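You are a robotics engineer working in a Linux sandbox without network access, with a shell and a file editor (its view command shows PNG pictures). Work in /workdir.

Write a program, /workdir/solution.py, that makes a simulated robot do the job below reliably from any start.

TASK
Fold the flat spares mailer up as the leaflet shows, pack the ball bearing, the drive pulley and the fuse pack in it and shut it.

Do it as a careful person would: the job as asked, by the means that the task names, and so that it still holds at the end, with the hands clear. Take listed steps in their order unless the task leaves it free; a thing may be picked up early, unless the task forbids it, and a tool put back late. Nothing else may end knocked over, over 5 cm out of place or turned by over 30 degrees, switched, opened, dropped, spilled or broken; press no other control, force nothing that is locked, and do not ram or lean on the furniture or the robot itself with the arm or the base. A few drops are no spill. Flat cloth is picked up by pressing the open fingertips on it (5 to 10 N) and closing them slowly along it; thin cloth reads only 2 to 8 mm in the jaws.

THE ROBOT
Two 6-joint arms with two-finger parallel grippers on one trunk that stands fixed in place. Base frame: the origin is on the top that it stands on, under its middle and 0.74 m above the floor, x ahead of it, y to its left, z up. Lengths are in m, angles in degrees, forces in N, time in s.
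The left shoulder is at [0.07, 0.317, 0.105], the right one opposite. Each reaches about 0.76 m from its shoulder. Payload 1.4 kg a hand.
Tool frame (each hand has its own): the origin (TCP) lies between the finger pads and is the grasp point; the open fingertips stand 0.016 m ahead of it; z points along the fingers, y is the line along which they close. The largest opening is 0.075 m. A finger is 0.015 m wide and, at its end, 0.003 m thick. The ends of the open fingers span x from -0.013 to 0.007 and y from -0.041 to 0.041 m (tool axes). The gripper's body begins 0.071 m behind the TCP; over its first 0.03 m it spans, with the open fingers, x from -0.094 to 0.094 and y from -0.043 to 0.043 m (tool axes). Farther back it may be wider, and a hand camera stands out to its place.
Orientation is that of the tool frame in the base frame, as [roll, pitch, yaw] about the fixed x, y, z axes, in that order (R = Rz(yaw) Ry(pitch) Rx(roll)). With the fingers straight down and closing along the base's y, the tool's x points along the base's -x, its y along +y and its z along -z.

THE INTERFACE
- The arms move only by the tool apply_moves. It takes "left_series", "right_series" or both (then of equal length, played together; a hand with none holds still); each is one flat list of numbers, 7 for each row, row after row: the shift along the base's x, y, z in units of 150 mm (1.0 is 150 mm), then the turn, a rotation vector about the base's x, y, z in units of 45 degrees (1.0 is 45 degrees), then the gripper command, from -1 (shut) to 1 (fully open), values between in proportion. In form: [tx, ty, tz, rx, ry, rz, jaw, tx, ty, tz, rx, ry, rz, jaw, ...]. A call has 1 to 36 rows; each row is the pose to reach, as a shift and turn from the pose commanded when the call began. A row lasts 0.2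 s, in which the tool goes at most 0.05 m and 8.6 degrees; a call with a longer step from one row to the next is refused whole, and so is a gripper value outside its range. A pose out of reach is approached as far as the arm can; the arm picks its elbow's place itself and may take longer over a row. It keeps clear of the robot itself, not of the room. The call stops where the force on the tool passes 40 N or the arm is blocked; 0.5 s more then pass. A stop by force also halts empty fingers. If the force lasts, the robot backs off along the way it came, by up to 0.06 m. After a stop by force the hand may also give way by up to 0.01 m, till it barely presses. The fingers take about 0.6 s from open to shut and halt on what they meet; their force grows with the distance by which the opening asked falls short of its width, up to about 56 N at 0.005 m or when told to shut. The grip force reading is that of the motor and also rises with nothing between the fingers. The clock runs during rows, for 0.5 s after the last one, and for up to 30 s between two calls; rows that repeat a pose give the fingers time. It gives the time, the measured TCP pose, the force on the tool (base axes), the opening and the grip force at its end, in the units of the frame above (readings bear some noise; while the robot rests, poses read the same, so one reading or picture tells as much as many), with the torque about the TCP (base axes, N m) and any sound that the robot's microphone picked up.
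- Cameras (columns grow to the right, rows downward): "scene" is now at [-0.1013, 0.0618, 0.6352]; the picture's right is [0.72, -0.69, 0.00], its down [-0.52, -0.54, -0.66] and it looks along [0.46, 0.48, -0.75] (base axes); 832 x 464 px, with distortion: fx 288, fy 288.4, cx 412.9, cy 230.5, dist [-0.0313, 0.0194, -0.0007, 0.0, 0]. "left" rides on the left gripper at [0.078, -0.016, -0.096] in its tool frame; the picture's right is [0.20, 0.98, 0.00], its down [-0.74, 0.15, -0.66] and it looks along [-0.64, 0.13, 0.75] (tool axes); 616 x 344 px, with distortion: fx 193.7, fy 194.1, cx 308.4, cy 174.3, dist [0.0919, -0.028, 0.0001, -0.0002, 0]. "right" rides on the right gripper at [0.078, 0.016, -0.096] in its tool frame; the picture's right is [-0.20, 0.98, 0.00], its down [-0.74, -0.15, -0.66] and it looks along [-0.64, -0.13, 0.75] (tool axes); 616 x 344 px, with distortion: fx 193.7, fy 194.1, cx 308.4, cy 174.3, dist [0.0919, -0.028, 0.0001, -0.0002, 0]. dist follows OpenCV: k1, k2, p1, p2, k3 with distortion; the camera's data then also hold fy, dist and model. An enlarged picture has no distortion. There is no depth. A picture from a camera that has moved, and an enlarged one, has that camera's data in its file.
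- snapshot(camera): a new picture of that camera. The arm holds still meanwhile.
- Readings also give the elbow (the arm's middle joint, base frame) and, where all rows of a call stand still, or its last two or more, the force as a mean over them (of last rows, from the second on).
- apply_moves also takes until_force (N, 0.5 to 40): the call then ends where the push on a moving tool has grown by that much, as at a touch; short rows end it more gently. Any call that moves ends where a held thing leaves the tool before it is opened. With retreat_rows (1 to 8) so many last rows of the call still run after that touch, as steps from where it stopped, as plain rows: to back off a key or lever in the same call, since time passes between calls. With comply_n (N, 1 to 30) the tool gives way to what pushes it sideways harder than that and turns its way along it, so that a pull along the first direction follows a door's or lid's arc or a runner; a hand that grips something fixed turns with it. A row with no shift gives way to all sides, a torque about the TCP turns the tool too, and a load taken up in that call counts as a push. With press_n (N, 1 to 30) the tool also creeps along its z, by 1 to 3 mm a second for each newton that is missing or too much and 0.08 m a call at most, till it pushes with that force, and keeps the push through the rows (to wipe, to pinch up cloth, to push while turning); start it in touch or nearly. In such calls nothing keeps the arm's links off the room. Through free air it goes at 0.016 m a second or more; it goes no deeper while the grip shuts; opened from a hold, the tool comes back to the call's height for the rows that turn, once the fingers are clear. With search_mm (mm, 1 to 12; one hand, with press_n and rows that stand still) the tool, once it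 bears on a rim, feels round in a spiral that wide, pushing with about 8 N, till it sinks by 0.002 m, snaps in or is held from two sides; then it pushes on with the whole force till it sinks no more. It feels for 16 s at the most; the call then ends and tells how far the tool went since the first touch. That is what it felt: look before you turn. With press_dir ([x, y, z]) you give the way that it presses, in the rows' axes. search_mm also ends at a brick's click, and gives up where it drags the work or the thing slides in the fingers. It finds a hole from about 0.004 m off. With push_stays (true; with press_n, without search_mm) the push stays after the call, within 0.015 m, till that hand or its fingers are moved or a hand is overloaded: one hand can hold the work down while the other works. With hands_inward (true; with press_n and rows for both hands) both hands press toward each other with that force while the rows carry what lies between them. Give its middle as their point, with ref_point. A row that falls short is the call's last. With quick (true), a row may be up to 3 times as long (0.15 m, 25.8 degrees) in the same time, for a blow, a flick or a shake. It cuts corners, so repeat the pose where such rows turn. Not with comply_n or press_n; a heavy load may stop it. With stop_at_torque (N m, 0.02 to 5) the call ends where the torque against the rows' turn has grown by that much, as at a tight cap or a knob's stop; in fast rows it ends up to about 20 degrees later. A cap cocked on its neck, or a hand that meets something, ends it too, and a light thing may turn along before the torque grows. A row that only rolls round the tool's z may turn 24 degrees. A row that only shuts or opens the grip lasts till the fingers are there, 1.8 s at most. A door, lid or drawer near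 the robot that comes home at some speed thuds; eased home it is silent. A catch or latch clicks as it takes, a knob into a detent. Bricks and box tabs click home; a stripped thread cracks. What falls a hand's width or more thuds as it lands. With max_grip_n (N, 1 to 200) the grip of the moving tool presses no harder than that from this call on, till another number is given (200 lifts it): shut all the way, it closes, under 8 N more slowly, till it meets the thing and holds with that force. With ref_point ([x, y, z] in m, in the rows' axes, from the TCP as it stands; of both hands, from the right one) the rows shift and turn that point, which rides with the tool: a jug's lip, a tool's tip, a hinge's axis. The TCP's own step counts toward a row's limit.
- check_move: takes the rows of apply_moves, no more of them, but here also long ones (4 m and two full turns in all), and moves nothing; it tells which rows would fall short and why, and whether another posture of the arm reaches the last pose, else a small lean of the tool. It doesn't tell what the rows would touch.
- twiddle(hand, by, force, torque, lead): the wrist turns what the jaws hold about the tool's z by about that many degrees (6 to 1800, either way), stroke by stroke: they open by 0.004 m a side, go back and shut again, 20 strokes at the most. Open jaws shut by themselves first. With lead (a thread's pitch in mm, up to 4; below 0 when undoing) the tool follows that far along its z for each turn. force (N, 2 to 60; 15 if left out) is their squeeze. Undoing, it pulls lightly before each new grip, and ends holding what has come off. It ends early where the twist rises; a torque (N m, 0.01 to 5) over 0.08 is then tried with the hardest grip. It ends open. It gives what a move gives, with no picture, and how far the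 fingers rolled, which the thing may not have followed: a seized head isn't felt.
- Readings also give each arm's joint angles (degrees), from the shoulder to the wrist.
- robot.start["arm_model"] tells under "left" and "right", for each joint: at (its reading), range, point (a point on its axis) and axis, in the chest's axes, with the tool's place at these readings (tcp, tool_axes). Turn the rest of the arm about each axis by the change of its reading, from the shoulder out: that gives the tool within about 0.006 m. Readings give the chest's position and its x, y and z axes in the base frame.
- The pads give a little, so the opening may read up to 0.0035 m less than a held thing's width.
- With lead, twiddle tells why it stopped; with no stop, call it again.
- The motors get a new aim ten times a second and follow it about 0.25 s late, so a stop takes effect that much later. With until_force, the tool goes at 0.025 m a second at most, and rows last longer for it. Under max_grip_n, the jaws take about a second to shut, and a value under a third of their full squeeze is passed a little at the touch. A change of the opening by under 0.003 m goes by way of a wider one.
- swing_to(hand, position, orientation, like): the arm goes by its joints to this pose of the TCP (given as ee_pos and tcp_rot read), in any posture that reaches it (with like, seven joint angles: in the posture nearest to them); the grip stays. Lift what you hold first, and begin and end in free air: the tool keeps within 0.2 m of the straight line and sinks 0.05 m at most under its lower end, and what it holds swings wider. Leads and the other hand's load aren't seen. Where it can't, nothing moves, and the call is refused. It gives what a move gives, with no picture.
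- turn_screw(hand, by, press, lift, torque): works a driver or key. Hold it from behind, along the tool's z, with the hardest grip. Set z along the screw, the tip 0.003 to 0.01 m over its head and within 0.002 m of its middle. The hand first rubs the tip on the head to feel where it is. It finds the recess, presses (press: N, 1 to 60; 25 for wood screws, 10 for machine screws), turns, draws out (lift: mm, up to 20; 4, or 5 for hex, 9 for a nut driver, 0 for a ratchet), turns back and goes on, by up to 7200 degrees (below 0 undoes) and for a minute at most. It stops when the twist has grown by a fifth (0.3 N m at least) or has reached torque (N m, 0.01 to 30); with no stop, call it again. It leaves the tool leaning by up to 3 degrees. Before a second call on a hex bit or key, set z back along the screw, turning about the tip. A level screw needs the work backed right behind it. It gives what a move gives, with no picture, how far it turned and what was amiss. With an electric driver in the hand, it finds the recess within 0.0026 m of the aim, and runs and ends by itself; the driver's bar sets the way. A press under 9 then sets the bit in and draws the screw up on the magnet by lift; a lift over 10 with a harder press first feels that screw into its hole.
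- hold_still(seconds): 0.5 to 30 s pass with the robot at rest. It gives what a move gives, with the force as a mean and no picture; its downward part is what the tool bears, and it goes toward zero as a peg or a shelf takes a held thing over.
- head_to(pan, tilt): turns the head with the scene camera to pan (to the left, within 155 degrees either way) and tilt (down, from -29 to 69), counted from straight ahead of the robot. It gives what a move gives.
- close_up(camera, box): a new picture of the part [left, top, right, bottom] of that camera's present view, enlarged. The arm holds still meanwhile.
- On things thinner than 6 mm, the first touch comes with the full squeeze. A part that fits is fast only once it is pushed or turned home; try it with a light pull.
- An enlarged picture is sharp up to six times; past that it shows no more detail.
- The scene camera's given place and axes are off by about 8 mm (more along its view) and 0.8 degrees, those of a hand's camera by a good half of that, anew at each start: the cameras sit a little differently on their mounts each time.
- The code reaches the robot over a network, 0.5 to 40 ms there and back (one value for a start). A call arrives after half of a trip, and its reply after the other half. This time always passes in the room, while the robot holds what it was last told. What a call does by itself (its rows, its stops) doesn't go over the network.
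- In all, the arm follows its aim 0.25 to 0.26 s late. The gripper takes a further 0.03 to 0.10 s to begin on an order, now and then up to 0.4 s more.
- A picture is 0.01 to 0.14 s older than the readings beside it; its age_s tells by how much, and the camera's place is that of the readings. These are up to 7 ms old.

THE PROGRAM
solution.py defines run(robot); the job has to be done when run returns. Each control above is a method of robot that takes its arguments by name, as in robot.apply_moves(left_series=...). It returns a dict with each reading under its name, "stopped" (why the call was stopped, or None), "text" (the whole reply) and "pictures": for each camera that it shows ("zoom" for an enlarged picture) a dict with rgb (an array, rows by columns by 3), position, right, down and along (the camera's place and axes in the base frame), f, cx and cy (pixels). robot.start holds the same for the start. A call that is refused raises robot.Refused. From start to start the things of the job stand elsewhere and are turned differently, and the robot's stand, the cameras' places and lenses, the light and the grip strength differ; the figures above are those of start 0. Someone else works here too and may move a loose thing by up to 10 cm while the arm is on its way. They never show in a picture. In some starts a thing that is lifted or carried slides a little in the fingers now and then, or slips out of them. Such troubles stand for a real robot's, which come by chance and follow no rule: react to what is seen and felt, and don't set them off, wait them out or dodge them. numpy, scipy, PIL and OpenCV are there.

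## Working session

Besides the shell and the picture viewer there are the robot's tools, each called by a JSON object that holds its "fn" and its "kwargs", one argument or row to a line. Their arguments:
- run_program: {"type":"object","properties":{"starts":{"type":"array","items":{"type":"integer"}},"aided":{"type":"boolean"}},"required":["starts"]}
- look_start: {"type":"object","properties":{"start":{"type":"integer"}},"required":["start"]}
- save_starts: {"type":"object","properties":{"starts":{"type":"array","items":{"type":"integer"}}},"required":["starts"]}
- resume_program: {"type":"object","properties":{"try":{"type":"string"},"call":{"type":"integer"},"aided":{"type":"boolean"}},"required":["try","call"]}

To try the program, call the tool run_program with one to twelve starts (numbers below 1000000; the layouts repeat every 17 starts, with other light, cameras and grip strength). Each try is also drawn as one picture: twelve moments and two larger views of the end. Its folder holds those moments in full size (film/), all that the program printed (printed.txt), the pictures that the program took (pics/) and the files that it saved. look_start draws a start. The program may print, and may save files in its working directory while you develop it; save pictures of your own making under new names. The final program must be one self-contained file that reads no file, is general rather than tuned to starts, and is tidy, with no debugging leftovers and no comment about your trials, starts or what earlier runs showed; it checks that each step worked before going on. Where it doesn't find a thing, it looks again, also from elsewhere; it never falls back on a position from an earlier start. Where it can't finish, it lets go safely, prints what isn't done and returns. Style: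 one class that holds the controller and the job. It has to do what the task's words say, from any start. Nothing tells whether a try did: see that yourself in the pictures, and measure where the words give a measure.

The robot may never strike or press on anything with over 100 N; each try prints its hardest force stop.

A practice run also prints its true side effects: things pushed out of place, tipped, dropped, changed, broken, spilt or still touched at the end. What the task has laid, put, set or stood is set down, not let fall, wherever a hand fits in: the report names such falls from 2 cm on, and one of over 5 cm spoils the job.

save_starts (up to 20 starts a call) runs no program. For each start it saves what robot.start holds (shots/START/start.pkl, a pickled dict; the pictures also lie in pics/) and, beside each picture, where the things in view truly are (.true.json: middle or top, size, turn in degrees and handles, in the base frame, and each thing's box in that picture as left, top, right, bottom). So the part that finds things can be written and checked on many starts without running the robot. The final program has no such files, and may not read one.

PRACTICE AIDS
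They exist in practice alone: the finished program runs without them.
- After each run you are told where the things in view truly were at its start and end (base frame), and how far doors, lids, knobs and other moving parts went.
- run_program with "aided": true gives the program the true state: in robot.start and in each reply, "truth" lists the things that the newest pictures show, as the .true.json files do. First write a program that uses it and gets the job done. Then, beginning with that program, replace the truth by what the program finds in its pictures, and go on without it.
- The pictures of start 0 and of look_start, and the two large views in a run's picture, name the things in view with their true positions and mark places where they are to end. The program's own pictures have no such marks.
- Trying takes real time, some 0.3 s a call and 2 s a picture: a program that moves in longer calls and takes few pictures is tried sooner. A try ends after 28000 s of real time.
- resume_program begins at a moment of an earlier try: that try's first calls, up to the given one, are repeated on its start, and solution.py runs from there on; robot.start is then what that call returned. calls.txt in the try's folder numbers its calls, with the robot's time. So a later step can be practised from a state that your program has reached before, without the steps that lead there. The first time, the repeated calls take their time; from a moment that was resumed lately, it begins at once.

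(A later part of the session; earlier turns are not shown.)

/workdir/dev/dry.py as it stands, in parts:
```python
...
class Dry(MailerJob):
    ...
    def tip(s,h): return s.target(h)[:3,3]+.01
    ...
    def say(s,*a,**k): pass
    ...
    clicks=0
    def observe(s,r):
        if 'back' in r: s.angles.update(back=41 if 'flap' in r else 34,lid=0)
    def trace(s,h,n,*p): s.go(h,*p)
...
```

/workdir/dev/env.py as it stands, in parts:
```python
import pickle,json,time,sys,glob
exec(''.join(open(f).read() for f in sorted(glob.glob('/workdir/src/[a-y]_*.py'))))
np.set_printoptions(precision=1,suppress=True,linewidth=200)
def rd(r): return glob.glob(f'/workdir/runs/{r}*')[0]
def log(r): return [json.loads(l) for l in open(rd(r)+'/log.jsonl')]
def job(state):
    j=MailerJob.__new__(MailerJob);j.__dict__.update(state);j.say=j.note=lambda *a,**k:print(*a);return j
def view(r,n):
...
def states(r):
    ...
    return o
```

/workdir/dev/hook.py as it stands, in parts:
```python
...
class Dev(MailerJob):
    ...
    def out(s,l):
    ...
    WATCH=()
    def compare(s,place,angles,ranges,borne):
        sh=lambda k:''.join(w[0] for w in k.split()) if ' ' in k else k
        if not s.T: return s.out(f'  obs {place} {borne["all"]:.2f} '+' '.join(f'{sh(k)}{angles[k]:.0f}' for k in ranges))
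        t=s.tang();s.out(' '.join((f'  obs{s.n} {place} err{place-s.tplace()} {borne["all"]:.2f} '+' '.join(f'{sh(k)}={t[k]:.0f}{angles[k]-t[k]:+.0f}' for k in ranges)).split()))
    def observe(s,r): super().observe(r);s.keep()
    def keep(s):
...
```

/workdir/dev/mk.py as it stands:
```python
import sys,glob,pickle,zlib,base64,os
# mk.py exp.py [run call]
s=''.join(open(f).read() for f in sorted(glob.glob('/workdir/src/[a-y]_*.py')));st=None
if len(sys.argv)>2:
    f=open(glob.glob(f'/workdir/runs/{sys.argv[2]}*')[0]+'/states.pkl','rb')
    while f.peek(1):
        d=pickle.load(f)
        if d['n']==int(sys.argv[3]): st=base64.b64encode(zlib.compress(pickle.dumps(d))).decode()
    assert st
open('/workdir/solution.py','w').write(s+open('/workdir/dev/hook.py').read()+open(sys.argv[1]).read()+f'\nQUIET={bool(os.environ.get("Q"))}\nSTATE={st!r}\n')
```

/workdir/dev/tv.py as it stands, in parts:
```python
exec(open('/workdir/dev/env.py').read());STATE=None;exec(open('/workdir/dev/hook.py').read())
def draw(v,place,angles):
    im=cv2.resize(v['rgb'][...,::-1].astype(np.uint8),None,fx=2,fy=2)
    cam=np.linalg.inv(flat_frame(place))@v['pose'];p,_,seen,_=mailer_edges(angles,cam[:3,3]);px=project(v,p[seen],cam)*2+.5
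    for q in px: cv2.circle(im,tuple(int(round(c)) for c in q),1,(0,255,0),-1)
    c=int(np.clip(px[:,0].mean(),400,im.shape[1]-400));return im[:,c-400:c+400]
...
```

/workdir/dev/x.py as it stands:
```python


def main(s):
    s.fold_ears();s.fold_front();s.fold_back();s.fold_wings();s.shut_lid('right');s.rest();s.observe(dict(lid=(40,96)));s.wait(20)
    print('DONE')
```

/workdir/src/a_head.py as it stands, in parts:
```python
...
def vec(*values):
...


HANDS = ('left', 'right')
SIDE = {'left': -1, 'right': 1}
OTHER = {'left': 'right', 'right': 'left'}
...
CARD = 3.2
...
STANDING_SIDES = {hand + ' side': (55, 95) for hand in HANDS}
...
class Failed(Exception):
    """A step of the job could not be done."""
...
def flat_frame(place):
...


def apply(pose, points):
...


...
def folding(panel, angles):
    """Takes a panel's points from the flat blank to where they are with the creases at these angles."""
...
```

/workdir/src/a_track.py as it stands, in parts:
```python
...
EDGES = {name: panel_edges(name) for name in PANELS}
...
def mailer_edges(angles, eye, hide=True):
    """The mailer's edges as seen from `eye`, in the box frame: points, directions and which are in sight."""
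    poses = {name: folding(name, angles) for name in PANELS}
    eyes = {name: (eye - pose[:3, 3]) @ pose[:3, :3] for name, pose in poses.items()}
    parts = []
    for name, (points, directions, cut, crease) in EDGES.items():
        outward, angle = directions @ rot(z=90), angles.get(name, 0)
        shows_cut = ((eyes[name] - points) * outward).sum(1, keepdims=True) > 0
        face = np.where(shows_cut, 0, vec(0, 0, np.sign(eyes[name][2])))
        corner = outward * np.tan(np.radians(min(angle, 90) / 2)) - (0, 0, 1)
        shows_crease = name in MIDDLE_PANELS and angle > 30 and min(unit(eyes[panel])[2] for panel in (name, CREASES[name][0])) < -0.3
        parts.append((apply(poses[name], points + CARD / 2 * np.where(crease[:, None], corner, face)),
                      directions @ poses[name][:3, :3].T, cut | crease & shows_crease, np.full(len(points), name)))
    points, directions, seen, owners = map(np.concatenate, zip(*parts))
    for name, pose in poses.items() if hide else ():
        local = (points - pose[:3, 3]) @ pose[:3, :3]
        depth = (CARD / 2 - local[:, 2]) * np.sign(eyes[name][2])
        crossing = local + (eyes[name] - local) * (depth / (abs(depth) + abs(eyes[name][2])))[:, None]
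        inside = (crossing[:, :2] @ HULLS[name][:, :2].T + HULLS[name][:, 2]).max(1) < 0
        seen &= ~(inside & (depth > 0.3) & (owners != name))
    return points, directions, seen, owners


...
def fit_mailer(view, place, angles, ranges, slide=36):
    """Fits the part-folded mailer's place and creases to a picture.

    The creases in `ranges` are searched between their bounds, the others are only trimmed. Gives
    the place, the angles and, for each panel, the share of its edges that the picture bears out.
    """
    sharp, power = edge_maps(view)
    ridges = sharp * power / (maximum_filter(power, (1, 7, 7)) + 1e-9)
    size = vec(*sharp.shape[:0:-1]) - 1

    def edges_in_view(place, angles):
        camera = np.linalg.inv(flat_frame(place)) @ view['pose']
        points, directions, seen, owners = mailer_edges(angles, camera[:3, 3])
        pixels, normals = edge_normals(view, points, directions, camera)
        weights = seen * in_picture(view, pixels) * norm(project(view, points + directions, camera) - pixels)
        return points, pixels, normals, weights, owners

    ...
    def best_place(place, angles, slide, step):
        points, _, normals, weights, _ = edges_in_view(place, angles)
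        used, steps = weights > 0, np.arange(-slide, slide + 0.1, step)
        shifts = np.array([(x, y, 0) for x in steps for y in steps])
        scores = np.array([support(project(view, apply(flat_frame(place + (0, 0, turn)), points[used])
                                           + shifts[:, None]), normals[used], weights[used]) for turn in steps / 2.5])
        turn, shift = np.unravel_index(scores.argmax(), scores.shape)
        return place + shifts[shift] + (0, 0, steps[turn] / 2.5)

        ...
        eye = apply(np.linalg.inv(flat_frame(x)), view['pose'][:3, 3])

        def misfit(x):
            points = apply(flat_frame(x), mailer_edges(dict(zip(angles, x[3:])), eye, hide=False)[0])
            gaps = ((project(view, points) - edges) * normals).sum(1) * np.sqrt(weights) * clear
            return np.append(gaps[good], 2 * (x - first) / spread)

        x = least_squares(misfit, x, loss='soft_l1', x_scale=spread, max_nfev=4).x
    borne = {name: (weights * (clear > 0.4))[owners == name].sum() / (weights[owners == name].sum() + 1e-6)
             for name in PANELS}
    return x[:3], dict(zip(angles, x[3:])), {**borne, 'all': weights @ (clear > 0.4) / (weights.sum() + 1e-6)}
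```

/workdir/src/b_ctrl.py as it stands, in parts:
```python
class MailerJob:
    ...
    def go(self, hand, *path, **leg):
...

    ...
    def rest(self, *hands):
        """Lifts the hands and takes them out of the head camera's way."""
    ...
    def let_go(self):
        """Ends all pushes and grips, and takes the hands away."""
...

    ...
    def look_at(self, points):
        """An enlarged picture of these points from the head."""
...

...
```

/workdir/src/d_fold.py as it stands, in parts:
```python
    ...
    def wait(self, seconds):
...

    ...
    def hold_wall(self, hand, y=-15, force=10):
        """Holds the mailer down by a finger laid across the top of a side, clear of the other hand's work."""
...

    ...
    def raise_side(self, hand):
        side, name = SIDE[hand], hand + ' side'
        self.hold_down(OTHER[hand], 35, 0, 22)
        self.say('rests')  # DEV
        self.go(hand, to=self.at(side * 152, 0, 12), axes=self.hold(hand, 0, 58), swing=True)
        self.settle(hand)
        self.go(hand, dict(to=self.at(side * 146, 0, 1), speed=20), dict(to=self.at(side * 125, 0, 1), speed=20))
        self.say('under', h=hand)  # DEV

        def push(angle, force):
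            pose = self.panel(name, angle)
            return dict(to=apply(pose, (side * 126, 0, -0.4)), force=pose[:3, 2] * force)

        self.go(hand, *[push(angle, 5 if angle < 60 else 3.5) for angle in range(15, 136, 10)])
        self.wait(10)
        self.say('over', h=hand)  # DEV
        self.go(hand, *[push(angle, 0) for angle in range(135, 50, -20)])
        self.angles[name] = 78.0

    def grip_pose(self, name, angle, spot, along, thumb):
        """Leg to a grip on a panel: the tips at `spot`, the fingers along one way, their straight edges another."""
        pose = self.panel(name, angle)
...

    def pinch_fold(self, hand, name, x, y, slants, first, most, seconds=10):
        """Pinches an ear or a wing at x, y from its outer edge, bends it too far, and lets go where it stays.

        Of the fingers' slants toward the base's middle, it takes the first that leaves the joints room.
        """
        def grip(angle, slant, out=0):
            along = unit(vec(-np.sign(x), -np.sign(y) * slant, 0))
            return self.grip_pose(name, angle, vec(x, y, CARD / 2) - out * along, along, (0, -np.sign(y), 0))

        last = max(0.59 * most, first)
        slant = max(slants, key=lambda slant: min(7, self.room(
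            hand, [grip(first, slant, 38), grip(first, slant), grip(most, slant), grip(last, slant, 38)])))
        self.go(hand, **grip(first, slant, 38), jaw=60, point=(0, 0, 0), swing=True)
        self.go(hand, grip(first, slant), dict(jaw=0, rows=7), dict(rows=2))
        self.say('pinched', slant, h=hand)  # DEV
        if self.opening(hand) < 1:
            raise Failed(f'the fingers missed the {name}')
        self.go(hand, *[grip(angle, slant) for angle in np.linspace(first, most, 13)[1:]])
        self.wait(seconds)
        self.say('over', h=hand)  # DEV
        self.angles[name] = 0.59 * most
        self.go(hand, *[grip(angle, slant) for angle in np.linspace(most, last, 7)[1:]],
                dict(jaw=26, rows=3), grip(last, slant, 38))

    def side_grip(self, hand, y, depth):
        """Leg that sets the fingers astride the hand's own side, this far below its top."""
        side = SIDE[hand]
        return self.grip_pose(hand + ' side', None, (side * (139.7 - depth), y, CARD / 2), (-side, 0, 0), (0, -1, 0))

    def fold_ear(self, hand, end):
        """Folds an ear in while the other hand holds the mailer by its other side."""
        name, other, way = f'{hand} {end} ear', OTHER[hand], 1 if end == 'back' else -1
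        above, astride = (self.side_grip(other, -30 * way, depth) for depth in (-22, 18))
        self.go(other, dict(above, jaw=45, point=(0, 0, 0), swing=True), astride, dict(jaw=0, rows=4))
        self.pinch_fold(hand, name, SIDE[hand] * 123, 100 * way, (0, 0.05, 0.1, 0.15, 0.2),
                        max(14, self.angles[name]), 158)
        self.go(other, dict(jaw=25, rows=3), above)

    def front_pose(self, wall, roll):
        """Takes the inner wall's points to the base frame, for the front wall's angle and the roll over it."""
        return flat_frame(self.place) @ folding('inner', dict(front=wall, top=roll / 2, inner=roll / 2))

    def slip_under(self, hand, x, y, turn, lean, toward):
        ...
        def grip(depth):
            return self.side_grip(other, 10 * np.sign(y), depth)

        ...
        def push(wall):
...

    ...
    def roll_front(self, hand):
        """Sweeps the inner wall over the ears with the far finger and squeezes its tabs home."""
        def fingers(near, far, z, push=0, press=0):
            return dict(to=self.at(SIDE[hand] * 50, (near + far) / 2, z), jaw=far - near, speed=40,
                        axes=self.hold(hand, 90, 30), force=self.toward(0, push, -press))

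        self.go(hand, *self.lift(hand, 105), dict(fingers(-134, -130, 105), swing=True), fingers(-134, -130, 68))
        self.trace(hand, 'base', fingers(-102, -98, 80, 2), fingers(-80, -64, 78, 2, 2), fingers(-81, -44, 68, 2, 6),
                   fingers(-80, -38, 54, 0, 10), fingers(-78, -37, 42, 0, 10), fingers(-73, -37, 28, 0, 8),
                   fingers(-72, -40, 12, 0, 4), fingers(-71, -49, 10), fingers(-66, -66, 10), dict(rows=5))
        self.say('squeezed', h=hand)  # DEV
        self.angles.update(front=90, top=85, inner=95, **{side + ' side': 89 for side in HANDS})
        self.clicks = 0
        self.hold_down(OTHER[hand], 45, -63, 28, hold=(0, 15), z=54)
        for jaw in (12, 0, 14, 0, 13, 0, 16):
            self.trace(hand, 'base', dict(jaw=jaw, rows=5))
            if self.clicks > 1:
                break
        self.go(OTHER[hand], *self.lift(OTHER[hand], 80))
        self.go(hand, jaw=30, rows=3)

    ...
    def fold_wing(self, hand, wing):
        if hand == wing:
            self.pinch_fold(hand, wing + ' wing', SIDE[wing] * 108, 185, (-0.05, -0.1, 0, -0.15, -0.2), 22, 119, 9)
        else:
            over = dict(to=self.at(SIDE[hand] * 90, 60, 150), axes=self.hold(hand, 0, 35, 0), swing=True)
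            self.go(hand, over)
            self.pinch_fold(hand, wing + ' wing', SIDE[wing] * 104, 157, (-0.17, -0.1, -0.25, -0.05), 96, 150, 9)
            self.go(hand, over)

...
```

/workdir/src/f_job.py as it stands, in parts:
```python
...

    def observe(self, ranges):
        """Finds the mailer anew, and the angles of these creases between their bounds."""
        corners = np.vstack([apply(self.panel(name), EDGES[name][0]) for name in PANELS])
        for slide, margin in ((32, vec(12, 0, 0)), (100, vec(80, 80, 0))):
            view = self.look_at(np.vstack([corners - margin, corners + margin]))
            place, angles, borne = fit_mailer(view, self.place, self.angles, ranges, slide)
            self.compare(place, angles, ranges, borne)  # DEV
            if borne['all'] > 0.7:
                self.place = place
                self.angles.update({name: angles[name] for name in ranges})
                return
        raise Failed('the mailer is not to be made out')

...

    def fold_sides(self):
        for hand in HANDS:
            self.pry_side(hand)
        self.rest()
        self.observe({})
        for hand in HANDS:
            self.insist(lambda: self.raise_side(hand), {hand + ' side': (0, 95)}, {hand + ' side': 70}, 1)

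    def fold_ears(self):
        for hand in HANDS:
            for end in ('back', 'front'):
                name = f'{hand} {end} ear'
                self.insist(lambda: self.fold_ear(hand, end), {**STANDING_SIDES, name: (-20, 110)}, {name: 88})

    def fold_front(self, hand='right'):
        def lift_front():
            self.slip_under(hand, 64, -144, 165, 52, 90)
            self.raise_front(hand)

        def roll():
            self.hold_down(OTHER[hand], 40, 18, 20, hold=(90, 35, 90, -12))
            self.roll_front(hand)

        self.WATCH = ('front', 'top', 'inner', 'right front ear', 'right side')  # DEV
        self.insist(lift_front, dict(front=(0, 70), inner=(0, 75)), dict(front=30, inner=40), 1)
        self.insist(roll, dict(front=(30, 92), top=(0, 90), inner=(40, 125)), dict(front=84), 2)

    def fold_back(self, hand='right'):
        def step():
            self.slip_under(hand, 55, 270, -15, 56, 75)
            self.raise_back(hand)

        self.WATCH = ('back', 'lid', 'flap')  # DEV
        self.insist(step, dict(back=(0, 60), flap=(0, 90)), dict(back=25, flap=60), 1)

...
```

{"fn": "resume_program", "kwargs": {
  "try": "065_start4",
  "call": 144,
  "aided": true
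}}

```text
start 4: the program crashed; ended at 628 s after 82 calls; force stops 1, the hardest at 40 N; side effects: kit box inner is still touched; kit box roll is still touched; picture: runs/066_start4/film.png
truly, at the start (base frame, m): flat spares mailer middle [0.258, 0.089, 0.002], turned -12.0 degrees; ball bearing middle [0.223, 0.487, 0.009], turned 112.0 degrees; flat spares mailer inside top [0.258, 0.09, 0.003], turned -12.0 degrees; drive pulley middle [0.384, -0.153, 0.009], turned -179.0 degrees; fuse pack middle [0.193, 0.609, 0.009], turned 1.0 degrees; flat spares mailer right lid wing middle [0.398, 0.248, 0.002], turned to 0.0 degrees (shut 90.0, open 0.0); flat spares mailer lid flap middle [0.312, 0.348, 0.002], turned to 0.0 degrees (shut 90.0, open 0.0); flat spares mailer lid middle [0.295, 0.266, 0.002], turned to -0.0 degrees (shut 90.0, open 0.0); flat spares mailer right back ear middle [0.39, 0.156, 0.002], turned to 0.0 degrees (shut 90.0, open 0.0); flat spares mailer back wall middle [0.277, 0.18, 0.002], turned to -0.0 degrees (shut 90.0, open 0.0); flat spares mailer left lid wing middle [0.193, 0.29, 0.002], turned to 0.0 degrees (shut 90.0, open 0.0); flat spares mailer right side middle [0.371, 0.065, 0.002], turned to 0.0 degrees (shut 90.0, open 0.0); flat spares mailer left back ear middle [0.164, 0.203, 0.002], turned to 0.0 degrees (shut 90.0, open 0.0); flat spares mailer right front ear middle [0.352, -0.028, 0.002], turned to -0.0 degrees (shut 90.0, open 0.0); flat spares mailer inner wall middle [0.228, -0.056, 0.002], turned to 0.0 degrees (shut 90.0, open 0.0); flat spares mailer left side middle [0.145, 0.112, 0.002], turned to 0.0 degrees (shut 90.0, open 0.0)
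truly, at the end (base frame, m): flat spares mailer middle [0.365, 0.029, 0.002], turned -89.0 degrees; ball bearing middle [0.223, 0.487, 0.009], turned 112.0 degrees; flat spares mailer inside top [0.367, 0.029, 0.003], turned -89.0 degrees; drive pulley middle [0.383, -0.174, 0.009], turned -176.0 degrees; fuse pack middle [0.193, 0.609, 0.009], turned 1.0 degrees; flat spares mailer wall top middle [0.309, 0.028, 0.052], turned to 6.1 degrees (shut 90.0, open 0.0); flat spares mailer right front ear middle [0.325, -0.056, 0.03], turned to 145.4 degrees (shut 90.0, open 0.0); flat spares mailer front wall middle [0.302, 0.028, 0.025], turned to 103.7 degrees (shut 90.0, open 0.0); flat spares mailer inner wall middle [0.334, 0.029, 0.056], turned to 67.0 degrees (shut 90.0, open 0.0); flat spares mailer left front ear middle [0.323, 0.113, 0.03], turned to 145.6 degrees (shut 90.0, open 0.0); flat spares mailer right side middle [0.367, -0.071, 0.024], turned to 69.6 degrees (shut 90.0, open 0.0); flat spares mailer left side middle [0.364, 0.129, 0.024], turned to 69.7 degrees (shut 90.0, open 0.0); flat spares mailer right back ear middle [0.431, -0.044, 0.033], turned to 93.0 degrees (shut 90.0, open 0.0); flat spares mailer left back ear middle [0.428, 0.105, 0.033], turned to 94.0 degrees (shut 90.0, open 0.0); flat spares mailer back wall middle [0.459, 0.03, 0.001], turned to -0.4 degrees (shut 90.0, open 0.0); flat spares mailer lid middle [0.547, 0.032, 0.0], turned to -0.9 degrees (shut 90.0, open 0.0)
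truly, parts that move: flat spares mailer right lid wing turns from 90 (shut) to 0 (open) degrees: 0 at the start, 0 to 0.3 on the way, 0.2 at the end; flat spares mailer lid flap turns from 90 (shut) to 0 (open) degrees: 0 at the start, 0 to 0 on the way, 0 at the end; flat spares mailer lid turns from 90 (shut) to 0 (open) degrees: -0 at the start, -0.9 to -0 on the way, -0.9 at the end; flat spares mailer right back ear turns from 90 (shut) to 0 (open) degrees: 0 at the start, -0.2 to 157.2 on the way, 93 at the end; flat spares mailer back wall turns from 90 (shut) to 0 (open) degrees: -0 at the start, -0.5 to 1.6 on the way, -0.4 at the end; flat spares mailer left lid wing turns from 90 (shut) to 0 (open) degrees: 0 at the start, 0 to 0.6 on the way, 0.6 at the end; flat spares mailer right side turns from 90 (shut) to 0 (open) degrees: 0 at the start, 0 to 133.5 on the way, 69.6 at the end; flat spares mailer left back ear turns from 90 (shut) to 0 (open) degrees: 0 at the start, -0.2 to 158.5 on the way, 94 at the end
Traceback (most recent call last):
  File "solution.py", line 1096, in insist
    step()
    ~~~~^^
  File "solution.py", line 1126, in roll
    self.roll_front(hand)
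    ~~~~~~~~~~~~~~~^^^^^^
  File "solution.py", line 1004, in roll_front
    self.trace(hand, 'base', dict(jaw=jaw, rows=5))
    ~~~~~~~~~~^^^^^^^^^^^^^^^^^^^^^^^^^^^^^^^^^^^^^
  File "solution.py", line 1197, in trace
    try: s.go(h,l)
         ~~~~^^^^^
  File "solution.py", line 589, in go
    self.move(**{hand: list(path) or leg})
    ~~~~~~~~~^^^^^^^^^^^^^^^^^^^^^^^^^^^^^
  File "solution.py", line 586, in move
    self.send(rows)
    ~~~~~~~~~^^^^^^
  File "solution.py", line 623, in send
    raise Failed(reply['stopped'] or 'a hand fell short of its path')
<run_path>.Failed: stopped in row 1 (left hand): the force on the tool passed its limit at 40 N (the readings are from after the stop); the commanded pose is now the measured one

During handling of the above exception, another exception occurred:

Traceback (most recent call last):
  File "solution.py", line 1226, in run
    try: main(s)
         ~~~~^^^
  File "solution.py", line 1232, in main
    s.fold_ears();s.fold_front();s.fold_back();s.fold_wings();s.shut_lid('right');s.rest();s.observe(dict(lid=(40,96)));s.wait(20)
                  ~~~~~~~~~~~~^^
  File "solution.py", line 1130, in fold_front
    self.insist(roll, dict(front=(30, 92), top=(0, 90), inner=(40, 125)), dict(front=84), 2)
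    ~~~~~~~~~~~^^^^^^^^^^^^^^^^^^^^^^^^^^^^^^^^^^^^^^^^^^^^^^^^^^^^^^^^^^^^^^^^^^^^^^^^^^^^^
  File "solution.py", line 1098, in insist
    print(f'Folding the {wanting()[0]} was cut short: {trouble}')
                         ~~~~~~~~~^^^
IndexError: list index out of range
```

```bash
cd /workdir; cut -c1-600 runs/066*/say.txt | grep -v -e pried -e '] in ' -e rests | sed 's/| [0-9,-]*//'
```

```text
[147] pinched 0 l:[-92.6 -98.2 32.4] F[-1 2 2] o2  bw=0 fw=-0 iw=1 lbe=94 lfe=14 ls=74
[149] over l:[-89.6 -33.6 34.7] F[-1 0 2] o2  lfe=158
obs154 [282.1 24.7 -89.3] err[-0.4 -0.1 -0.1] 1.00 ls=75-1 rs=78-1 lfe=94+1
[157] pinched 0.1 r:[89.5 98.7 34.2] F[1 1 4] o2  lfe=94 rbe=14 rs=77
[159] over r:[84.9 37.6 36.] F[-5 3 1] o2  rbe=157 rs=76
obs164 [283.8 23.8 -88.6] err[-0.8 -0.2 -0.1] 1.00 ls=74-1 rs=76-1 rbe=94-1
[167] pinched 0 r:[91.7 -98.1 33.] F[0 2 5] o2  rbe=94 rfe=14
[169] over r:[88.5 -32.7 36.5] F[-3 3 0] o2  rfe=159
obs174 [284.3 22.7 -88.3] err[-0.4 -0.1 -0.1] 1.00 ls=74-1 rs=76-1 rfe=95+1
[176] lifted l:[-99.6 -6.7 58.3] F[-1 -7 -3] o2 r:[108.2 -145.7 4.2] F[3 2 3] o74  ls=67 rfe=95
[178] down l:[-113.1 -8.4 71.5] F[1 -1 -4] o25 r:[65.8 -144.8 2.4] F[3 1 3] o74  fw=2 ls=77
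[180] pinched r:[59.9 -83.4 74.2] F[-3 4 3] o2  fw=85 ls=75
[182] over r:[58.4 -103.1 48.5] F[1 -7 3] o2  fw=36 iw=90 wt=10
[183] free r:[57.8 -95.9 102.8] F[0 -2 -3] o25  fw=45 iw=51 wt=1
obs186 [278.8 27.1 -89. ] err[-0.6 -0. 0. ] 1.00 front=45+3 inner=51+0
[198] 46,-94.0,81.1 F4,-6,-4 59/1/52/95/76 ;189 49,-67.8,76.6 F3,-7,-1 77/4/65/95/76 ;190 49,-58.6,64.3 F-1,-2,5 87/6/78/96/76 ;191 49,-53.0,59.2 F0,-1,17 94/8/78/105/78 ;192 49,-52.4,54.2 F2,-2,21 93/10/79/106/78 ;193 50,-50.7,51.3 F4,-5,26 93/11/80/106/79 ;194 50,-52.9,48.2 F11,-2,31 93/9/83/106/80 ;195 47,-57.0,51.3 F9,-1,22 93/9/84/106/80 ;196 40,-60.6,53.8 F9,-1,22 96/11/74/136/79 ;197 40,-56.4,52.9 F10,-2,20 102/11/69/148/74 ;198  fw=102 iw=69 lfe=145 ls=73 rfe=148 rs=74 wt=11
[198] squeezed r:[40.2 -53.5 52.9] F[10 -2 20] o0 
[200] 39,-48.1,49.9 F2,1,9 119/6/57/158/51 ;200  fw=119 iw=57 lfe=157 ls=51 rfe=158 rs=51 wt=6
[201] 39,-42.2,50.2 F2,1,9 120/6/56/157/49 ;201  fw=120 iw=56 ls=48 rs=49 wt=6
[202] 39,-49.6,48.9 F0,1,9 121/5/55/157/47 ;202  fw=121 ls=47 rbe=93 rs=47
[203] 66,-72.6,17.5 F1,-1,0 121/4/52/157/46 ;203  iw=52 rfe=157 rs=46 wt=4
[204] 66,-72.9,17.3 F-0,1,2 121/4/52/155/46 ;204  lfe=155 ls=46 rfe=155 rs=46
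[205] 66,-73.0,17.2 F0,2,1 121/3/52/155/46 ;205  lfe=153
[206] 66,-72.8,17.0 F0,0,2 121/3/52/155/46 ;206 
obs211 [303.5 12.2 -88.9] err[-34.6 -0.8 0. ] 0.67 front=71+15 top=2+60 inner=52+41
obs212 [334.7 13.5 -89. ] err[-3.4 0.6 -0.1] 0.91 front=71-18 top=2+83 inner=52+50
[224] 46,-89.8,83.1 F2,-7,-3 71/2/52/95/64 ;215 50,-66.6,75.2 F2,-7,-2 87/2/52/95/64 ;216 49,-58.5,67.8 F-1,-3,7 98/4/60/114/69 ;217 48,-57.3,65.5 F-0,-2,20 98/7/61/117/71 ;218 49,-55.6,59.7 F2,-3,24 98/9/62/119/72 ;219 49,-55.9,56.0 F5,-5,28 98/11/63/121/73 ;220 50,-53.6,54.0 F9,-5,31 98/12/64/122/73 ;221 48,-49.0,56.7 F10,-1,21 98/12/66/127/73 ;222 45,-53.8,57.4 F9,-0,22 99/11/68/130/73 ;223 45,-53.7,57.3 F9,-2,22 99/11/68/130/73 ;224  fw=99 iw=68 lfe=128 ls=74 l=-1 rfe=130 rs=73 wt=11
[224] squeezed r:[45.5 -49.8 57.3] F[9 -2 22] o0 
  >>226 stopped in row 1 (left hand): the force on the tool passed its limit at 40 N (the readings are from after the stop); the commanded pose is now the measured one
[226]  fw=104 iw=67 lfe=146 ls=70 rfe=146 rs=70 wt=6
```

```bash
cd /workdir && grep -l "s=14[5-9]" runs/0[23]*/say.txt; f=$(grep -l "s=14[5-9]" runs/0[23]*/say.txt | head -1); cut -c1-200 $f | tail -14; sed -n '/^def main/,/^QUIET/p' $(dirname $f)/solution.py | cut -c1-220
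```

```text
runs/027_start4/say.txt
[126] back 65.2 | 262,42,2,-87,0 rs=65
[127] 125 r:[71.4 -3.8 36.] F[3 1 5] o75 | 262,42,2,-87,0 rs=121
[128] 122.6 [0.29, -3.89, 5.35] | 262,42,2,-87,0 rs=123
[129] 123.2 [0.02, -3.45, 5.1] | 262,42,2,-87,0
[130] 123.8 [-0.09, -3.3, 4.92] | 262,42,2,-87,0 rs=124
[131] back 73.1 | 262,42,2,-87,0 rs=73
[132] 145 r:[63.2 -3.4 29.] F[7 -1 10] o75 | 262,42,2,-87,0 rbe=-3 rfe=-3 rs=136
[133] back 76.3 | 262,42,2,-87,0 rbe=-1 rfe=-1 rs=76
[134] 165 r:[60.8 -3.6 24.9] F[12 -2 15] o75 | 262,42,1,-87,0 rbe=-15 rfe=-15 rs=143
[136] back 80.4 | 262,42,2,-87,0 rbe=-8 rfe=-8 rs=80
[137] 185 r:[58.4 -3.2 21.6] F[15 0 19] o74 | 262,42,1,-87,0 rbe=-31 rfe=-32 rs=149
[138] back 84.6 | 262,42,2,-87,0 rbe=-21 rfe=-21 rs=85
[139] 84.6 | 262,42,2,-87,0
[140] end t= 259.6 | 262,42,2,-87,0
def main(s):
    h='right';y=0
    def arc(a,F=3,R=36):
        r=vec(np.cos(np.radians(a)),0,np.sin(np.radians(a)));t=vec(-r[2],0,r[0])
        return W(to=s.at(*(vec(91.5,y,1.6)+R*r-2*t)),force=s.toward(*(F*t)),speed=60)
    s.go(h,*[arc(a,0) for a in range(70,19,-10)]);s.say('back',h=h);s.call('hold_still',seconds=5);s.say(s.T['right side']['now'])
    for a1,T in ((125,0),(125,15),(145,0),(165,0),(185,0)):
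        s.go(h,*[arc(a) for a in range(25,a1+1,10)]);s.say(a1,h=h)
        if T:
            for i in range(3): s.call('hold_still',seconds=T/3);s.say(s.T['right side']['now'],s.reading['right_mean force'])
        if a1==165: s.pic()
        s.go(h,*[arc(a,0) for a in range(a1,24,-10)]);s.say('back',s.T['right side']['now'])
    s.call('hold_still',seconds=10);s.say(s.T['right side']['now']);s.pic()

QUIET=False
```

```bash
cd /workdir && python3 - <<'EOF'
s=open('src/d_fold.py').read()
s=s.replace("""        self.go(hand, *[push(angle, 5 if angle < 60 else 3.5) for angle in range(15, 136, 10)])
        self.wait(10)
        self.say('over', h=hand)  # DEV
        self.go(hand, *[push(angle, 0) for angle in range(135, 50, -20)])
        self.angles[name] = 78.0
""","""        self.go(hand, *[push(angle, 5 if angle < 60 else 3.5) for angle in range(15, 136, 10)])
        self.WATCH = (name, hand + ' back ear')  # DEV
        self.trace(hand, name, push(142, 11), push(147, 14), push(152, 17))
        self.wait(12)
        self.say('over', h=hand)  # DEV
        self.go(hand, push(140, 4), *[push(angle, 0) for angle in range(125, 60, -20)])
        self.angles.update({name: 88.0, hand + ' front ear': -22.0, hand + ' back ear': -22.0})
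""").replace("""apply(pose, (side * 126, 0, -0.4))""","""apply(pose, (side * (125 + angle / 30), 0, -0.4))""")
s=s.replace("""    def pinch_fold(self, hand, name, x, y, slants, first, most, seconds=10):""","""    def pinch_fold(self, hand, name, x, y, slants, first, most, last):""")
s=s.replace("        last = max(0.59 * most, first)\n","").replace("self.wait(seconds)\n        self.say('over', h=hand)  # DEV\n        self.angles[name] = 0.59 * most","self.wait(9)\n        self.say('over', h=hand)  # DEV\n        self.angles[name] = min(last, 0.59 * most)")
s=s.replace("22, 119, 9)","22, 119, 70)").replace("96, 150, 9)","96, 150, 96)")
s=s.replace("max(14, self.angles[name]), 158)","self.angles[name] + 14, 157, 91.5 if end == 'front' else 94)")
s=s.replace("""        above, astride = (self""","""        self.angles.update(dict.fromkeys(STANDING_SIDES, 89.0))
        above, astride = (self""")
s=s.replace("self.grip_pose(hand + ' side', None,","self.grip_pose(hand + ' side', 90,")
s=s.replace("""fingers(-80, -64, 78, 2, 2), fingers(-81, -44, 68, 2, 6),
                   fingers(-80, -38, 54, 0, 10), fingers(-78, -37, 42, 0, 10), fingers(-73, -37, 28, 0, 8),
                   fingers(-72, -40, 12, 0, 4), fingers(-71, -49, 10), fingers(-66, -66, 10), dict(rows=5))
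""","""fingers(-80, -64, 78, 2, 2), fingers(-82, -39, 70, 2, 5),
                   fingers(-81, -38, 55, -1, 9), fingers(-79, -38, 42, -2, 10), fingers(-75, -38, 28, -2, 8),
                   fingers(-72, -40, 14, 0, 4))
        if self.tip(hand)[2] > 26:
            raise Failed('the inner wall does not go down')
        self.trace(hand, 'base', fingers(-71, -49, 12), fingers(-66, -66, 12), dict(rows=5))
""")
open('src/d_fold.py','w').write(s)
s=open('src/f_job.py').read()
a=s.index("    def observe");b=s.index("    def fold_sides")
s=s[:a]+'''    def observe(self, ranges, *others):
        """Finds the mailer anew, and the angles of these creases between their bounds.

        Where the picture doesn't bear out the angles expected, the search also begins from the others.
        """
        guesses = [self.angles, *({**self.angles, **other} for other in others)]
        points = np.vstack([apply(flat_frame(self.place) @ folding(name, guess), EDGES[name][0])
                            for name in PANELS for guess in guesses])
        fits = []
        for slide, margin in ((32, vec(12, 0, 0)), (100, vec(80, 80, 0))):
            view = self.look_at(np.vstack([points - margin, points + margin]))
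            for guess in guesses:
                if not fits or fits[-1][2] < 0.95:
                    fits.append(fit_mailer(view, self.place, guess, ranges, slide))
                    self.compare(*fits[-1], ranges)  # DEV
            place, angles, borne = max(fits, key=lambda fit: fit[2])
            if borne > 0.9:
                break
        if borne < 0.7:
            raise Failed('the mailer is not to be made out')
        self.place = place
        self.angles.update({name: angles[name] for name in ranges})

    def insist(self, step, ranges, least, *others):
        """Repeats a step till the picture shows the creases folded as far as `least` asks."""
        for tries_left in range(3, -1, -1):
            before = dict(self.angles)
            wanting = [name for name, angle in least.items() if before[name] < angle]
            if not wanting:
                return
            if not tries_left:
                raise Failed(f'the {wanting[0]} does not stay folded')
            if tries_left < 3 and ONCE: raise Failed('once')  # DEV
            try:
                step()
            except Failed as trouble:
                print(f'Folding the {wanting[0]} was cut short: {trouble}')
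                self.let_go()
            self.rest()
            self.observe(ranges, before, *others)

'''+s[b:]
s=s.replace("""{hand + ' side': (0, 95)}, {hand + ' side': 70}, 1)""","""
                        {hand + ' side': (0, 95), hand + ' front ear': (-35, 5), hand + ' back ear': (-35, 5)},
                        {hand + ' side': 78})""").replace("name: (-20, 110)}, {name: 88}","name: (-35, 110)}, {name: 87}")
s=s.replace("dict(front=30, inner=40), 1)","dict(front=30, inner=40))").replace("dict(front=84), 2)","dict(front=84),\n                    dict(front=53, top=31, inner=74))").replace("flap=60), 1)","flap=60))")
open('src/f_job.py','w').write(s)
s=open('src/a_track.py').read()
s=s[:s.index("    borne = {name")]+"    return x[:3], dict(zip(angles, x[3:])), weights @ (clear > 0.4) / (weights.sum() + 1e-6)\n\n\n"
s=s.replace("the place, the angles and, for each panel, the share of its edges that the picture bears out.","the place, the angles and the share of the edges that the picture bears out.")
s=s.replace("    return points, directions, seen, owners\n","    return points, directions, seen\n").replace("points, directions, seen, owners = mailer_edges","points, directions, seen = mailer_edges").replace("weights, owners","weights").replace("weights, _ = edges","weights = edges").replace("[1:4]))","[1:]))")
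open('src/a_track.py','w').write(s)
s=open('dev/hook.py').read().replace("def compare(s,place,angles,ranges,borne)","def compare(s,place,angles,borne,ranges)").replace('borne["all"]','borne').replace("def observe(s,r): super().observe(r)","def observe(s,*r): super().observe(*r)").replace("W=dict;","W=dict;ONCE=True;");open('dev/hook.py','w').write(s)
for f in('dry','margin'):
    s=open(f'dev/{f}.py').read().replace("observe(s,r)","observe(s,r,*o)").replace("W=dict;","W=dict;ONCE=True;");open(f'dev/{f}.py','w').write(s)
s=open('dev/tv.py').read().replace("p,_,seen,_=","p,_,seen=");open('dev/tv.py','w').write(s)
EOF
sed -i 's/s.fold_ears();/s.fold_sides();s.fold_ears();/' dev/x.py;  python3 dev/dry.py dev/x.py 064_start21 78 | cut -c1-170 | grep -v "^[a-z_]* {[^}]*}\( [lr]f:[a-z]*=[0-9]\)*$"; Q=1 python3 dev/mk.py dev/x.py 064_start21 78
```

```text
raise_side {'l':[-125,-0,1]} lbody-bench=12 lf:ls=1
raise_side {'r':[125,-0,1]} rbody-bench=12 rf:rs=1
pinch_fold {'l':[-79,34,33]} Lbody-Rbody=1 Lbody-Rarm=2 Larm-Rarm=1 Lf--Rbody=12 Lbody-Rf+=16 Lf+-Rbody=12 Larm-Rbody=6 left q=[-44.   6. 115.  52.   0. 111.]
fold_ear {'r':[92,-30,72]} Lbody-Rf+=13
pinch_fold {'l':[-97,-100,33]} lf:lfe=0 left q=[-74. -21. 142.  51.   8. 112.]
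pinch_fold {'l':[-79,-34,33]} Lbody-Rcam=4 Larm-Rcam=1 Lbody-Rbody=4 Larm-Rbody=2 Larm-Rarm=2
pinch_fold {'r':[98,100,71]} right q=[31. 44. 53. 84.  2. 39.]
pinch_fold {'r':[97,100,33]} rf:rbe=1 right q=[31. 42. 58. 80.  2. 39.]
pinch_fold {'r':[79,34,33]} Lbody-Rbody=4 Larm-Rbody=1 Larm-Rarm=1 Lbody-Rf+=17 Lbody-Rf-=17 Lbody-Rarm=17 right q=[  47.   19.   98.   62.    2. -110.]
pinch_fold {'r':[59,63,72]} rf:rbe=1 right q=[ 45.  40.  60.  81.   2. -49.]
rest {'r':[332,-47,105]} right q=[ 45.  40.  60.  81.   2. -49.]
pinch_fold {'r':[99,-107,70]} right q=[  74.  -13.  127.   60.  -10. -116.]
pinch_fold {'r':[97,-100,33]} rf:rfe=0 right q=[  72.   -8.  133.   50.   -9. -117.]
pinch_fold {'r':[79,-34,33]} Lcam-Rarm=1 Lcam-Rbody=3 Lbody-Rbody=4 Lbody-Rarm=2 Larm-Rarm=2 right q=[  74.   -6.  129.   53.  -10. -110.]
pinch_fold {'r':[51,-65,71]} rf:rfe=1 right q=[ 63.  32.  75.  84.  -4. -25.]
rest {'r':[332,-47,105]} right q=[ 63.  32.  75.  84.  -4. -25.]
raise_back {'r':[100,170,152]} rb:rw=6 rf:lid=1 rf:rw=1
DONE
dry time 625
```

```bash
cd /workdir && python3 - <<'EOF'
s=open('src/d_fold.py').read()
a=s.index("    def side_grip");b=s.index("    def front_pose")
s=s[:a]+'''    def fold_ear(self, hand, end):
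        name, way = f'{hand} {end} ear', 1 if end == 'back' else -1
        self.angles[hand + ' side'] = 87.0
        self.hold_wall(OTHER[hand], -5 - 25 * way, 9)
        self.pinch_fold(hand, name, SIDE[hand] * 123, 100 * way, (0, 0.05, 0.1, 0.15, 0.2),
                        max(6, self.angles[name]), 157, 93 + way)

'''+s[b:]
s=s.replace("return self.side_grip(other, 10 * np.sign(y), depth)","""return self.grip_pose(other + ' side', 88, (side * (depth - 139.7), 10 * np.sign(y), CARD / 2),
                                  (side, 0, 0), (0, -1, 0))""").replace("jaw=60, point","jaw=66, point")
open('src/d_fold.py','w').write(s)
EOF
python3 dev/dry.py dev/x.py 064_start21 78 | cut -c1-170 | grep -v "^[a-z_]* {[^}]*}\( [lr]f:[a-z]*=[0-9]\)*$"; Q=1 python3 dev/mk.py dev/x.py 064_start21 78
```

```text
raise_side {'l':[-125,-0,1]} lbody-bench=12 lf:ls=1
raise_side {'r':[125,-0,1]} rbody-bench=12 rf:rs=1
pinch_fold {'l':[-80,34,34]} left q=[-43.   5. 116.  51.  -2. 112.]
pinch_fold {'r':[92,100,71]} right q=[32. 46. 51. 84.  4. 26.]
pinch_fold {'r':[90,100,33]} rf:rbe=1 right q=[32. 43. 55. 80.  4. 26.]
pinch_fold {'r':[80,34,34]} right q=[  46.   18.  100.   60.    2. -111.]
raise_back {'r':[100,170,152]} rb:rw=6 rf:lid=1 rf:rw=1
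DONE
dry time 628
```

{"fn": "resume_program", "kwargs": {
  "try": "064_start21",
  "call": 78,
  "aided": true
}}

```text
start 21: the program ran to its end; ended at 345 s after 71 calls; force stops 0; side effects: none; picture: runs/067_start21/film.png
truly, at the start (base frame, m): flat spares mailer middle [0.258, 0.089, 0.002], turned -12.0 degrees; ball bearing middle [0.223, 0.487, 0.009], turned 112.0 degrees; flat spares mailer inside top [0.258, 0.09, 0.003], turned -12.0 degrees; drive pulley middle [0.384, -0.153, 0.009], turned -179.0 degrees; fuse pack middle [0.193, 0.609, 0.009], turned 1.0 degrees; flat spares mailer right lid wing middle [0.398, 0.248, 0.002], turned to 0.0 degrees (shut 90.0, open 0.0); flat spares mailer lid flap middle [0.312, 0.348, 0.002], turned to 0.0 degrees (shut 90.0, open 0.0); flat spares mailer lid middle [0.295, 0.266, 0.002], turned to -0.0 degrees (shut 90.0, open 0.0); flat spares mailer right back ear middle [0.39, 0.156, 0.002], turned to 0.0 degrees (shut 90.0, open 0.0); flat spares mailer back wall middle [0.277, 0.18, 0.002], turned to -0.0 degrees (shut 90.0, open 0.0); flat spares mailer left lid wing middle [0.193, 0.29, 0.002], turned to 0.0 degrees (shut 90.0, open 0.0); flat spares mailer right side middle [0.371, 0.065, 0.002], turned to 0.0 degrees (shut 90.0, open 0.0); flat spares mailer left back ear middle [0.164, 0.203, 0.002], turned to 0.0 degrees (shut 90.0, open 0.0); flat spares mailer right front ear middle [0.352, -0.028, 0.002], turned to -0.0 degrees (shut 90.0, open 0.0); flat spares mailer inner wall middle [0.228, -0.056, 0.002], turned to 0.0 degrees (shut 90.0, open 0.0); flat spares mailer left side middle [0.145, 0.112, 0.002], turned to 0.0 degrees (shut 90.0, open 0.0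)
truly, at the end (base frame, m): flat spares mailer middle [0.303, -0.011, 0.002], turned -95.0 degrees; ball bearing middle [0.223, 0.487, 0.009], turned 112.0 degrees; flat spares mailer inside top [0.305, -0.011, 0.003], turned -95.0 degrees; drive pulley middle [0.382, -0.184, 0.009], turned -174.0 degrees; flat spares mailer left front ear middle [0.222, 0.107, 0.023], turned to -32.9 degrees (shut 90.0, open 0.0); flat spares mailer right front ear middle [0.207, -0.113, 0.027], turned to -43.5 degrees (shut 90.0, open 0.0); flat spares mailer right side middle [0.296, -0.1, 0.026], turned to 95.7 degrees (shut 90.0, open 0.0); flat spares mailer left side middle [0.311, 0.083, 0.025], turned to 81.5 degrees (shut 90.0, open 0.0); flat spares mailer right back ear middle [0.382, -0.123, 0.027], turned to -34.6 degrees (shut 90.0, open 0.0); flat spares mailer left back ear middle [0.373, 0.051, 0.029], turned to 92.5 degrees (shut 90.0, open 0.0); flat spares mailer right lid wing middle [0.478, -0.131, 0.001], turned to 0.2 degrees (shut 90.0, open 0.0); flat spares mailer front wall middle [0.21, -0.004, 0.002], turned to 0.1 degrees (shut 90.0, open 0.0); flat spares mailer wall top middle [0.183, -0.001, 0.002], turned to -0.1 degrees (shut 90.0, open 0.0); flat spares mailer left lid wing middle [0.495, 0.078, 0.001], turned to 0.5 degrees (shut 90.0, open 0.0); flat spares mailer inner wall middle [0.156, 0.001, 0.002], turned to 0.0 degrees (shut 90.0, open 0.0); flat spares mailer back wall middle [0.396, -0.019, 0.002], turned to 0.1 degrees (shut 90.0, open 0.0)
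truly, parts that move: flat spares mailer right lid wing turns from 90 (shut) to 0 (open) degrees: 0 at the start, 0 to 0.3 on the way, 0.2 at the end; flat spares mailer lid flap turns from 90 (shut) to 0 (open) degrees: 0 at the start, 0 to 0.4 on the way, 0.3 at the end; flat spares mailer lid turns from 90 (shut) to 0 (open) degrees: -0 at the start, -0.4 to -0 on the way, -0.4 at the end; flat spares mailer right back ear turns from 90 (shut) to 0 (open) degrees: 0 at the start, -76.9 to 0.2 on the way, -34.6 at the end; flat spares mailer back wall turns from 90 (shut) to 0 (open) degrees: -0 at the start, -0.1 to 0.2 on the way, 0.1 at the end; flat spares mailer left lid wing turns from 90 (shut) to 0 (open) degrees: 0 at the start, 0 to 0.6 on the way, 0.5 at the end; flat spares mailer right side turns from 90 (shut) to 0 (open) degrees: 0 at the start, 0 to 160.3 on the way, 95.7 at the end; flat spares mailer left back ear turns from 90 (shut) to 0 (open) degrees: 0 at the start, -73.2 to 155.6 on the way, 92.5 at the end
Folding the left front ear was cut short: the fingers missed the left front ear
FAILED 149 once
```

```bash
cd /workdir; cut -c1-600 runs/067*/say.txt | grep -v -e pried -e '] in ' -e rests -e under | sed 's/| [0-9,-]*//'
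```

```text
[87] held l:[-135.7 -0.9 26.3] F[-20 -5 3] o75  ls=32
[98] held r:[136. -2.5 25.7] F[20 -6 2] o75  rs=32
obs103 [281.6 34.4 -88. ] err[ 1.3 -0.1 0.2] 1.00
[113] -127,-0.3,3.5 F-9,-0,12 138/-5 ;111 -127,-0.3,3.4 F-9,-0,13 142/-15 ;112 -128,-0.4,3.6 F-11,1,17 146/-25 ;113  lbe=-25 lfe=-25 ls=146
[114] over l:[-56.6 -0.8 14.3] F[-3 1 13] o0  lbe=-73 lfe=-73 ls=159
obs118 [279.8 34.3 -88. ] err[-0.5 -0.2 0.2] 1.00 ls=95-1 lfe=-41+43 lbe=-41+1
[127] 125,2.0,-0.0 F10,1,12 140/-8 ;125 125,2.1,-0.3 F12,1,16 144/-19 ;126 126,2.5,-0.6 F13,-2,20 148/-29 ;127  rbe=-29 rfe=-29 rs=148
[128] over r:[60.1 2.7 15.7] F[10 1 16] o0  rbe=-77 rfe=-77 rs=160
obs132 [280. 35.2 -88. ] err[-0.3 0.2 0.2] 1.00 rs=96-1 rfe=-44+44 rbe=-44+1
[135] pinched 0.1 l:[-83.7 101.1 33.9] F[-1 2 3] o2  lbe=7 ls=86 rbe=-44 rfe=-44 rs=107
[137] over l:[-70.1 34.3 34.] F[6 1 1] o2  lbe=156 ls=85 rs=102
obs141 [281.7 31.1 -89.6] err[-0.6 -0.2 -0.1] 0.99 ls=84-1 rs=96-1 lbe=93-0
[144] pinched 0 l:[-99.9 -98. 38.9] F[-2 -1 10] o0  lbe=92 lfe=-33 ls=81 rs=134
obs149 [284.4 -5.9 -94.2] err[0. 0.8 0.1] 1.00 ls=82-1 rs=96-1 lfe=-33-1
[149] FAILED once l:[-303. -62.3 105.4] F[1 -4 -3] o20 r:[298.2 -17.1 104.6] F[-2 5 2] o20  rbe=-35 rs=96
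[149] end t= 345.0 
```

```bash
cd /workdir && python3 - <<'EOF'
s=open('src/d_fold.py').read()
a=s.index("    def fold_ear");b=s.index("    def front_pose")
s=s[:a]+'''    def side_grip(self, hand, angle, y, depth):
        """Leg that sets the fingers astride the hand's own side, this far below its top."""
        side = SIDE[hand]
        return self.grip_pose(hand + ' side', angle, (side * (139.7 - depth), y, CARD / 2), (-side, 0, 0), (0, -1, 0))

    def fold_ear(self, hand, end):
        """Folds an ear in while the other hand holds its own side, leant out of the way."""
        name, other, way = f'{hand} {end} ear', OTHER[hand], 1 if end == 'back' else -1

        def holder(angle, depth=18):
            return self.side_grip(other, angle, -30 * way, depth)

        self.go(other, dict(holder(85, -20), jaw=50, point=(0, 0, 0), swing=True), holder(85), dict(jaw=0, rows=4),
                holder(66))
        self.angles[hand + ' side'] = 83.0
        self.pinch_fold(hand, name, SIDE[hand] * 123, 100 * way, (0, 0.05, 0.1, 0.15, 0.2),
                        self.angles[name] + 20, 157, 93 + way)
        self.rest(hand)
        self.go(other, holder(91), dict(jaw=25, rows=3), holder(91, -20))

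'''+s[b:]
s=s.replace("""            return self.grip_pose(other + ' side', 88, (side * (depth - 139.7), 10 * np.sign(y), CARD / 2),
                                  (side, 0, 0), (0, -1, 0))""","            return self.side_grip(other, 90, 10 * np.sign(y), depth)")
s=s.replace("push(142, 11), push(147, 14), push(152, 17))","push(142, 9), push(149, 11.5))")
open('src/d_fold.py','w').write(s)
s=open('src/f_job.py').read().replace("(-35,","(-50,").replace("""        for hand in HANDS:
            for end in""","""        for hand in HANDS[::-1]:
            for end in""");open('src/f_job.py','w').write(s)
EOF
python3 dev/dry.py dev/x.py 064_start21 78 | cut -c1-170 | grep -v "^[a-z_]* {[^}]*}\( [lr]f:[a-z]*=[0-9]\)*$"; Q=1 python3 dev/mk.py dev/x.py 064_start38 78
```

```text
raise_side {'l':[-125,-0,1]} lbody-bench=12 lf:ls=1
raise_side {'r':[125,-0,1]} rbody-bench=12 rf:rs=1
pinch_fold {'r':[82,34,34]} right q=[  45.   15.  104.   56.    5. -113.]
pinch_fold {'r':[101,-107,70]} right q=[  74.  -17.  130.   56.   -9. -110.]
pinch_fold {'r':[97,-100,33]} rf:rfe=1 right q=[  71.  -11.  136.   46.   -6. -111.]
pinch_fold {'l':[-82,34,34]} left q=[-43.   1. 121.  47.  -2. 112.]
pinch_fold {'l':[-101,-104,70]} left q=[-70. -28. 135.  60.   2. 111.]
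pinch_fold {'l':[-97,-100,33]} lf:lfe=1 left q=[-68. -24. 142.  50.   1. 112.]
raise_back {'r':[100,170,152]} rb:rw=6 rf:lid=1 rf:rw=1
DONE
dry time 632
```

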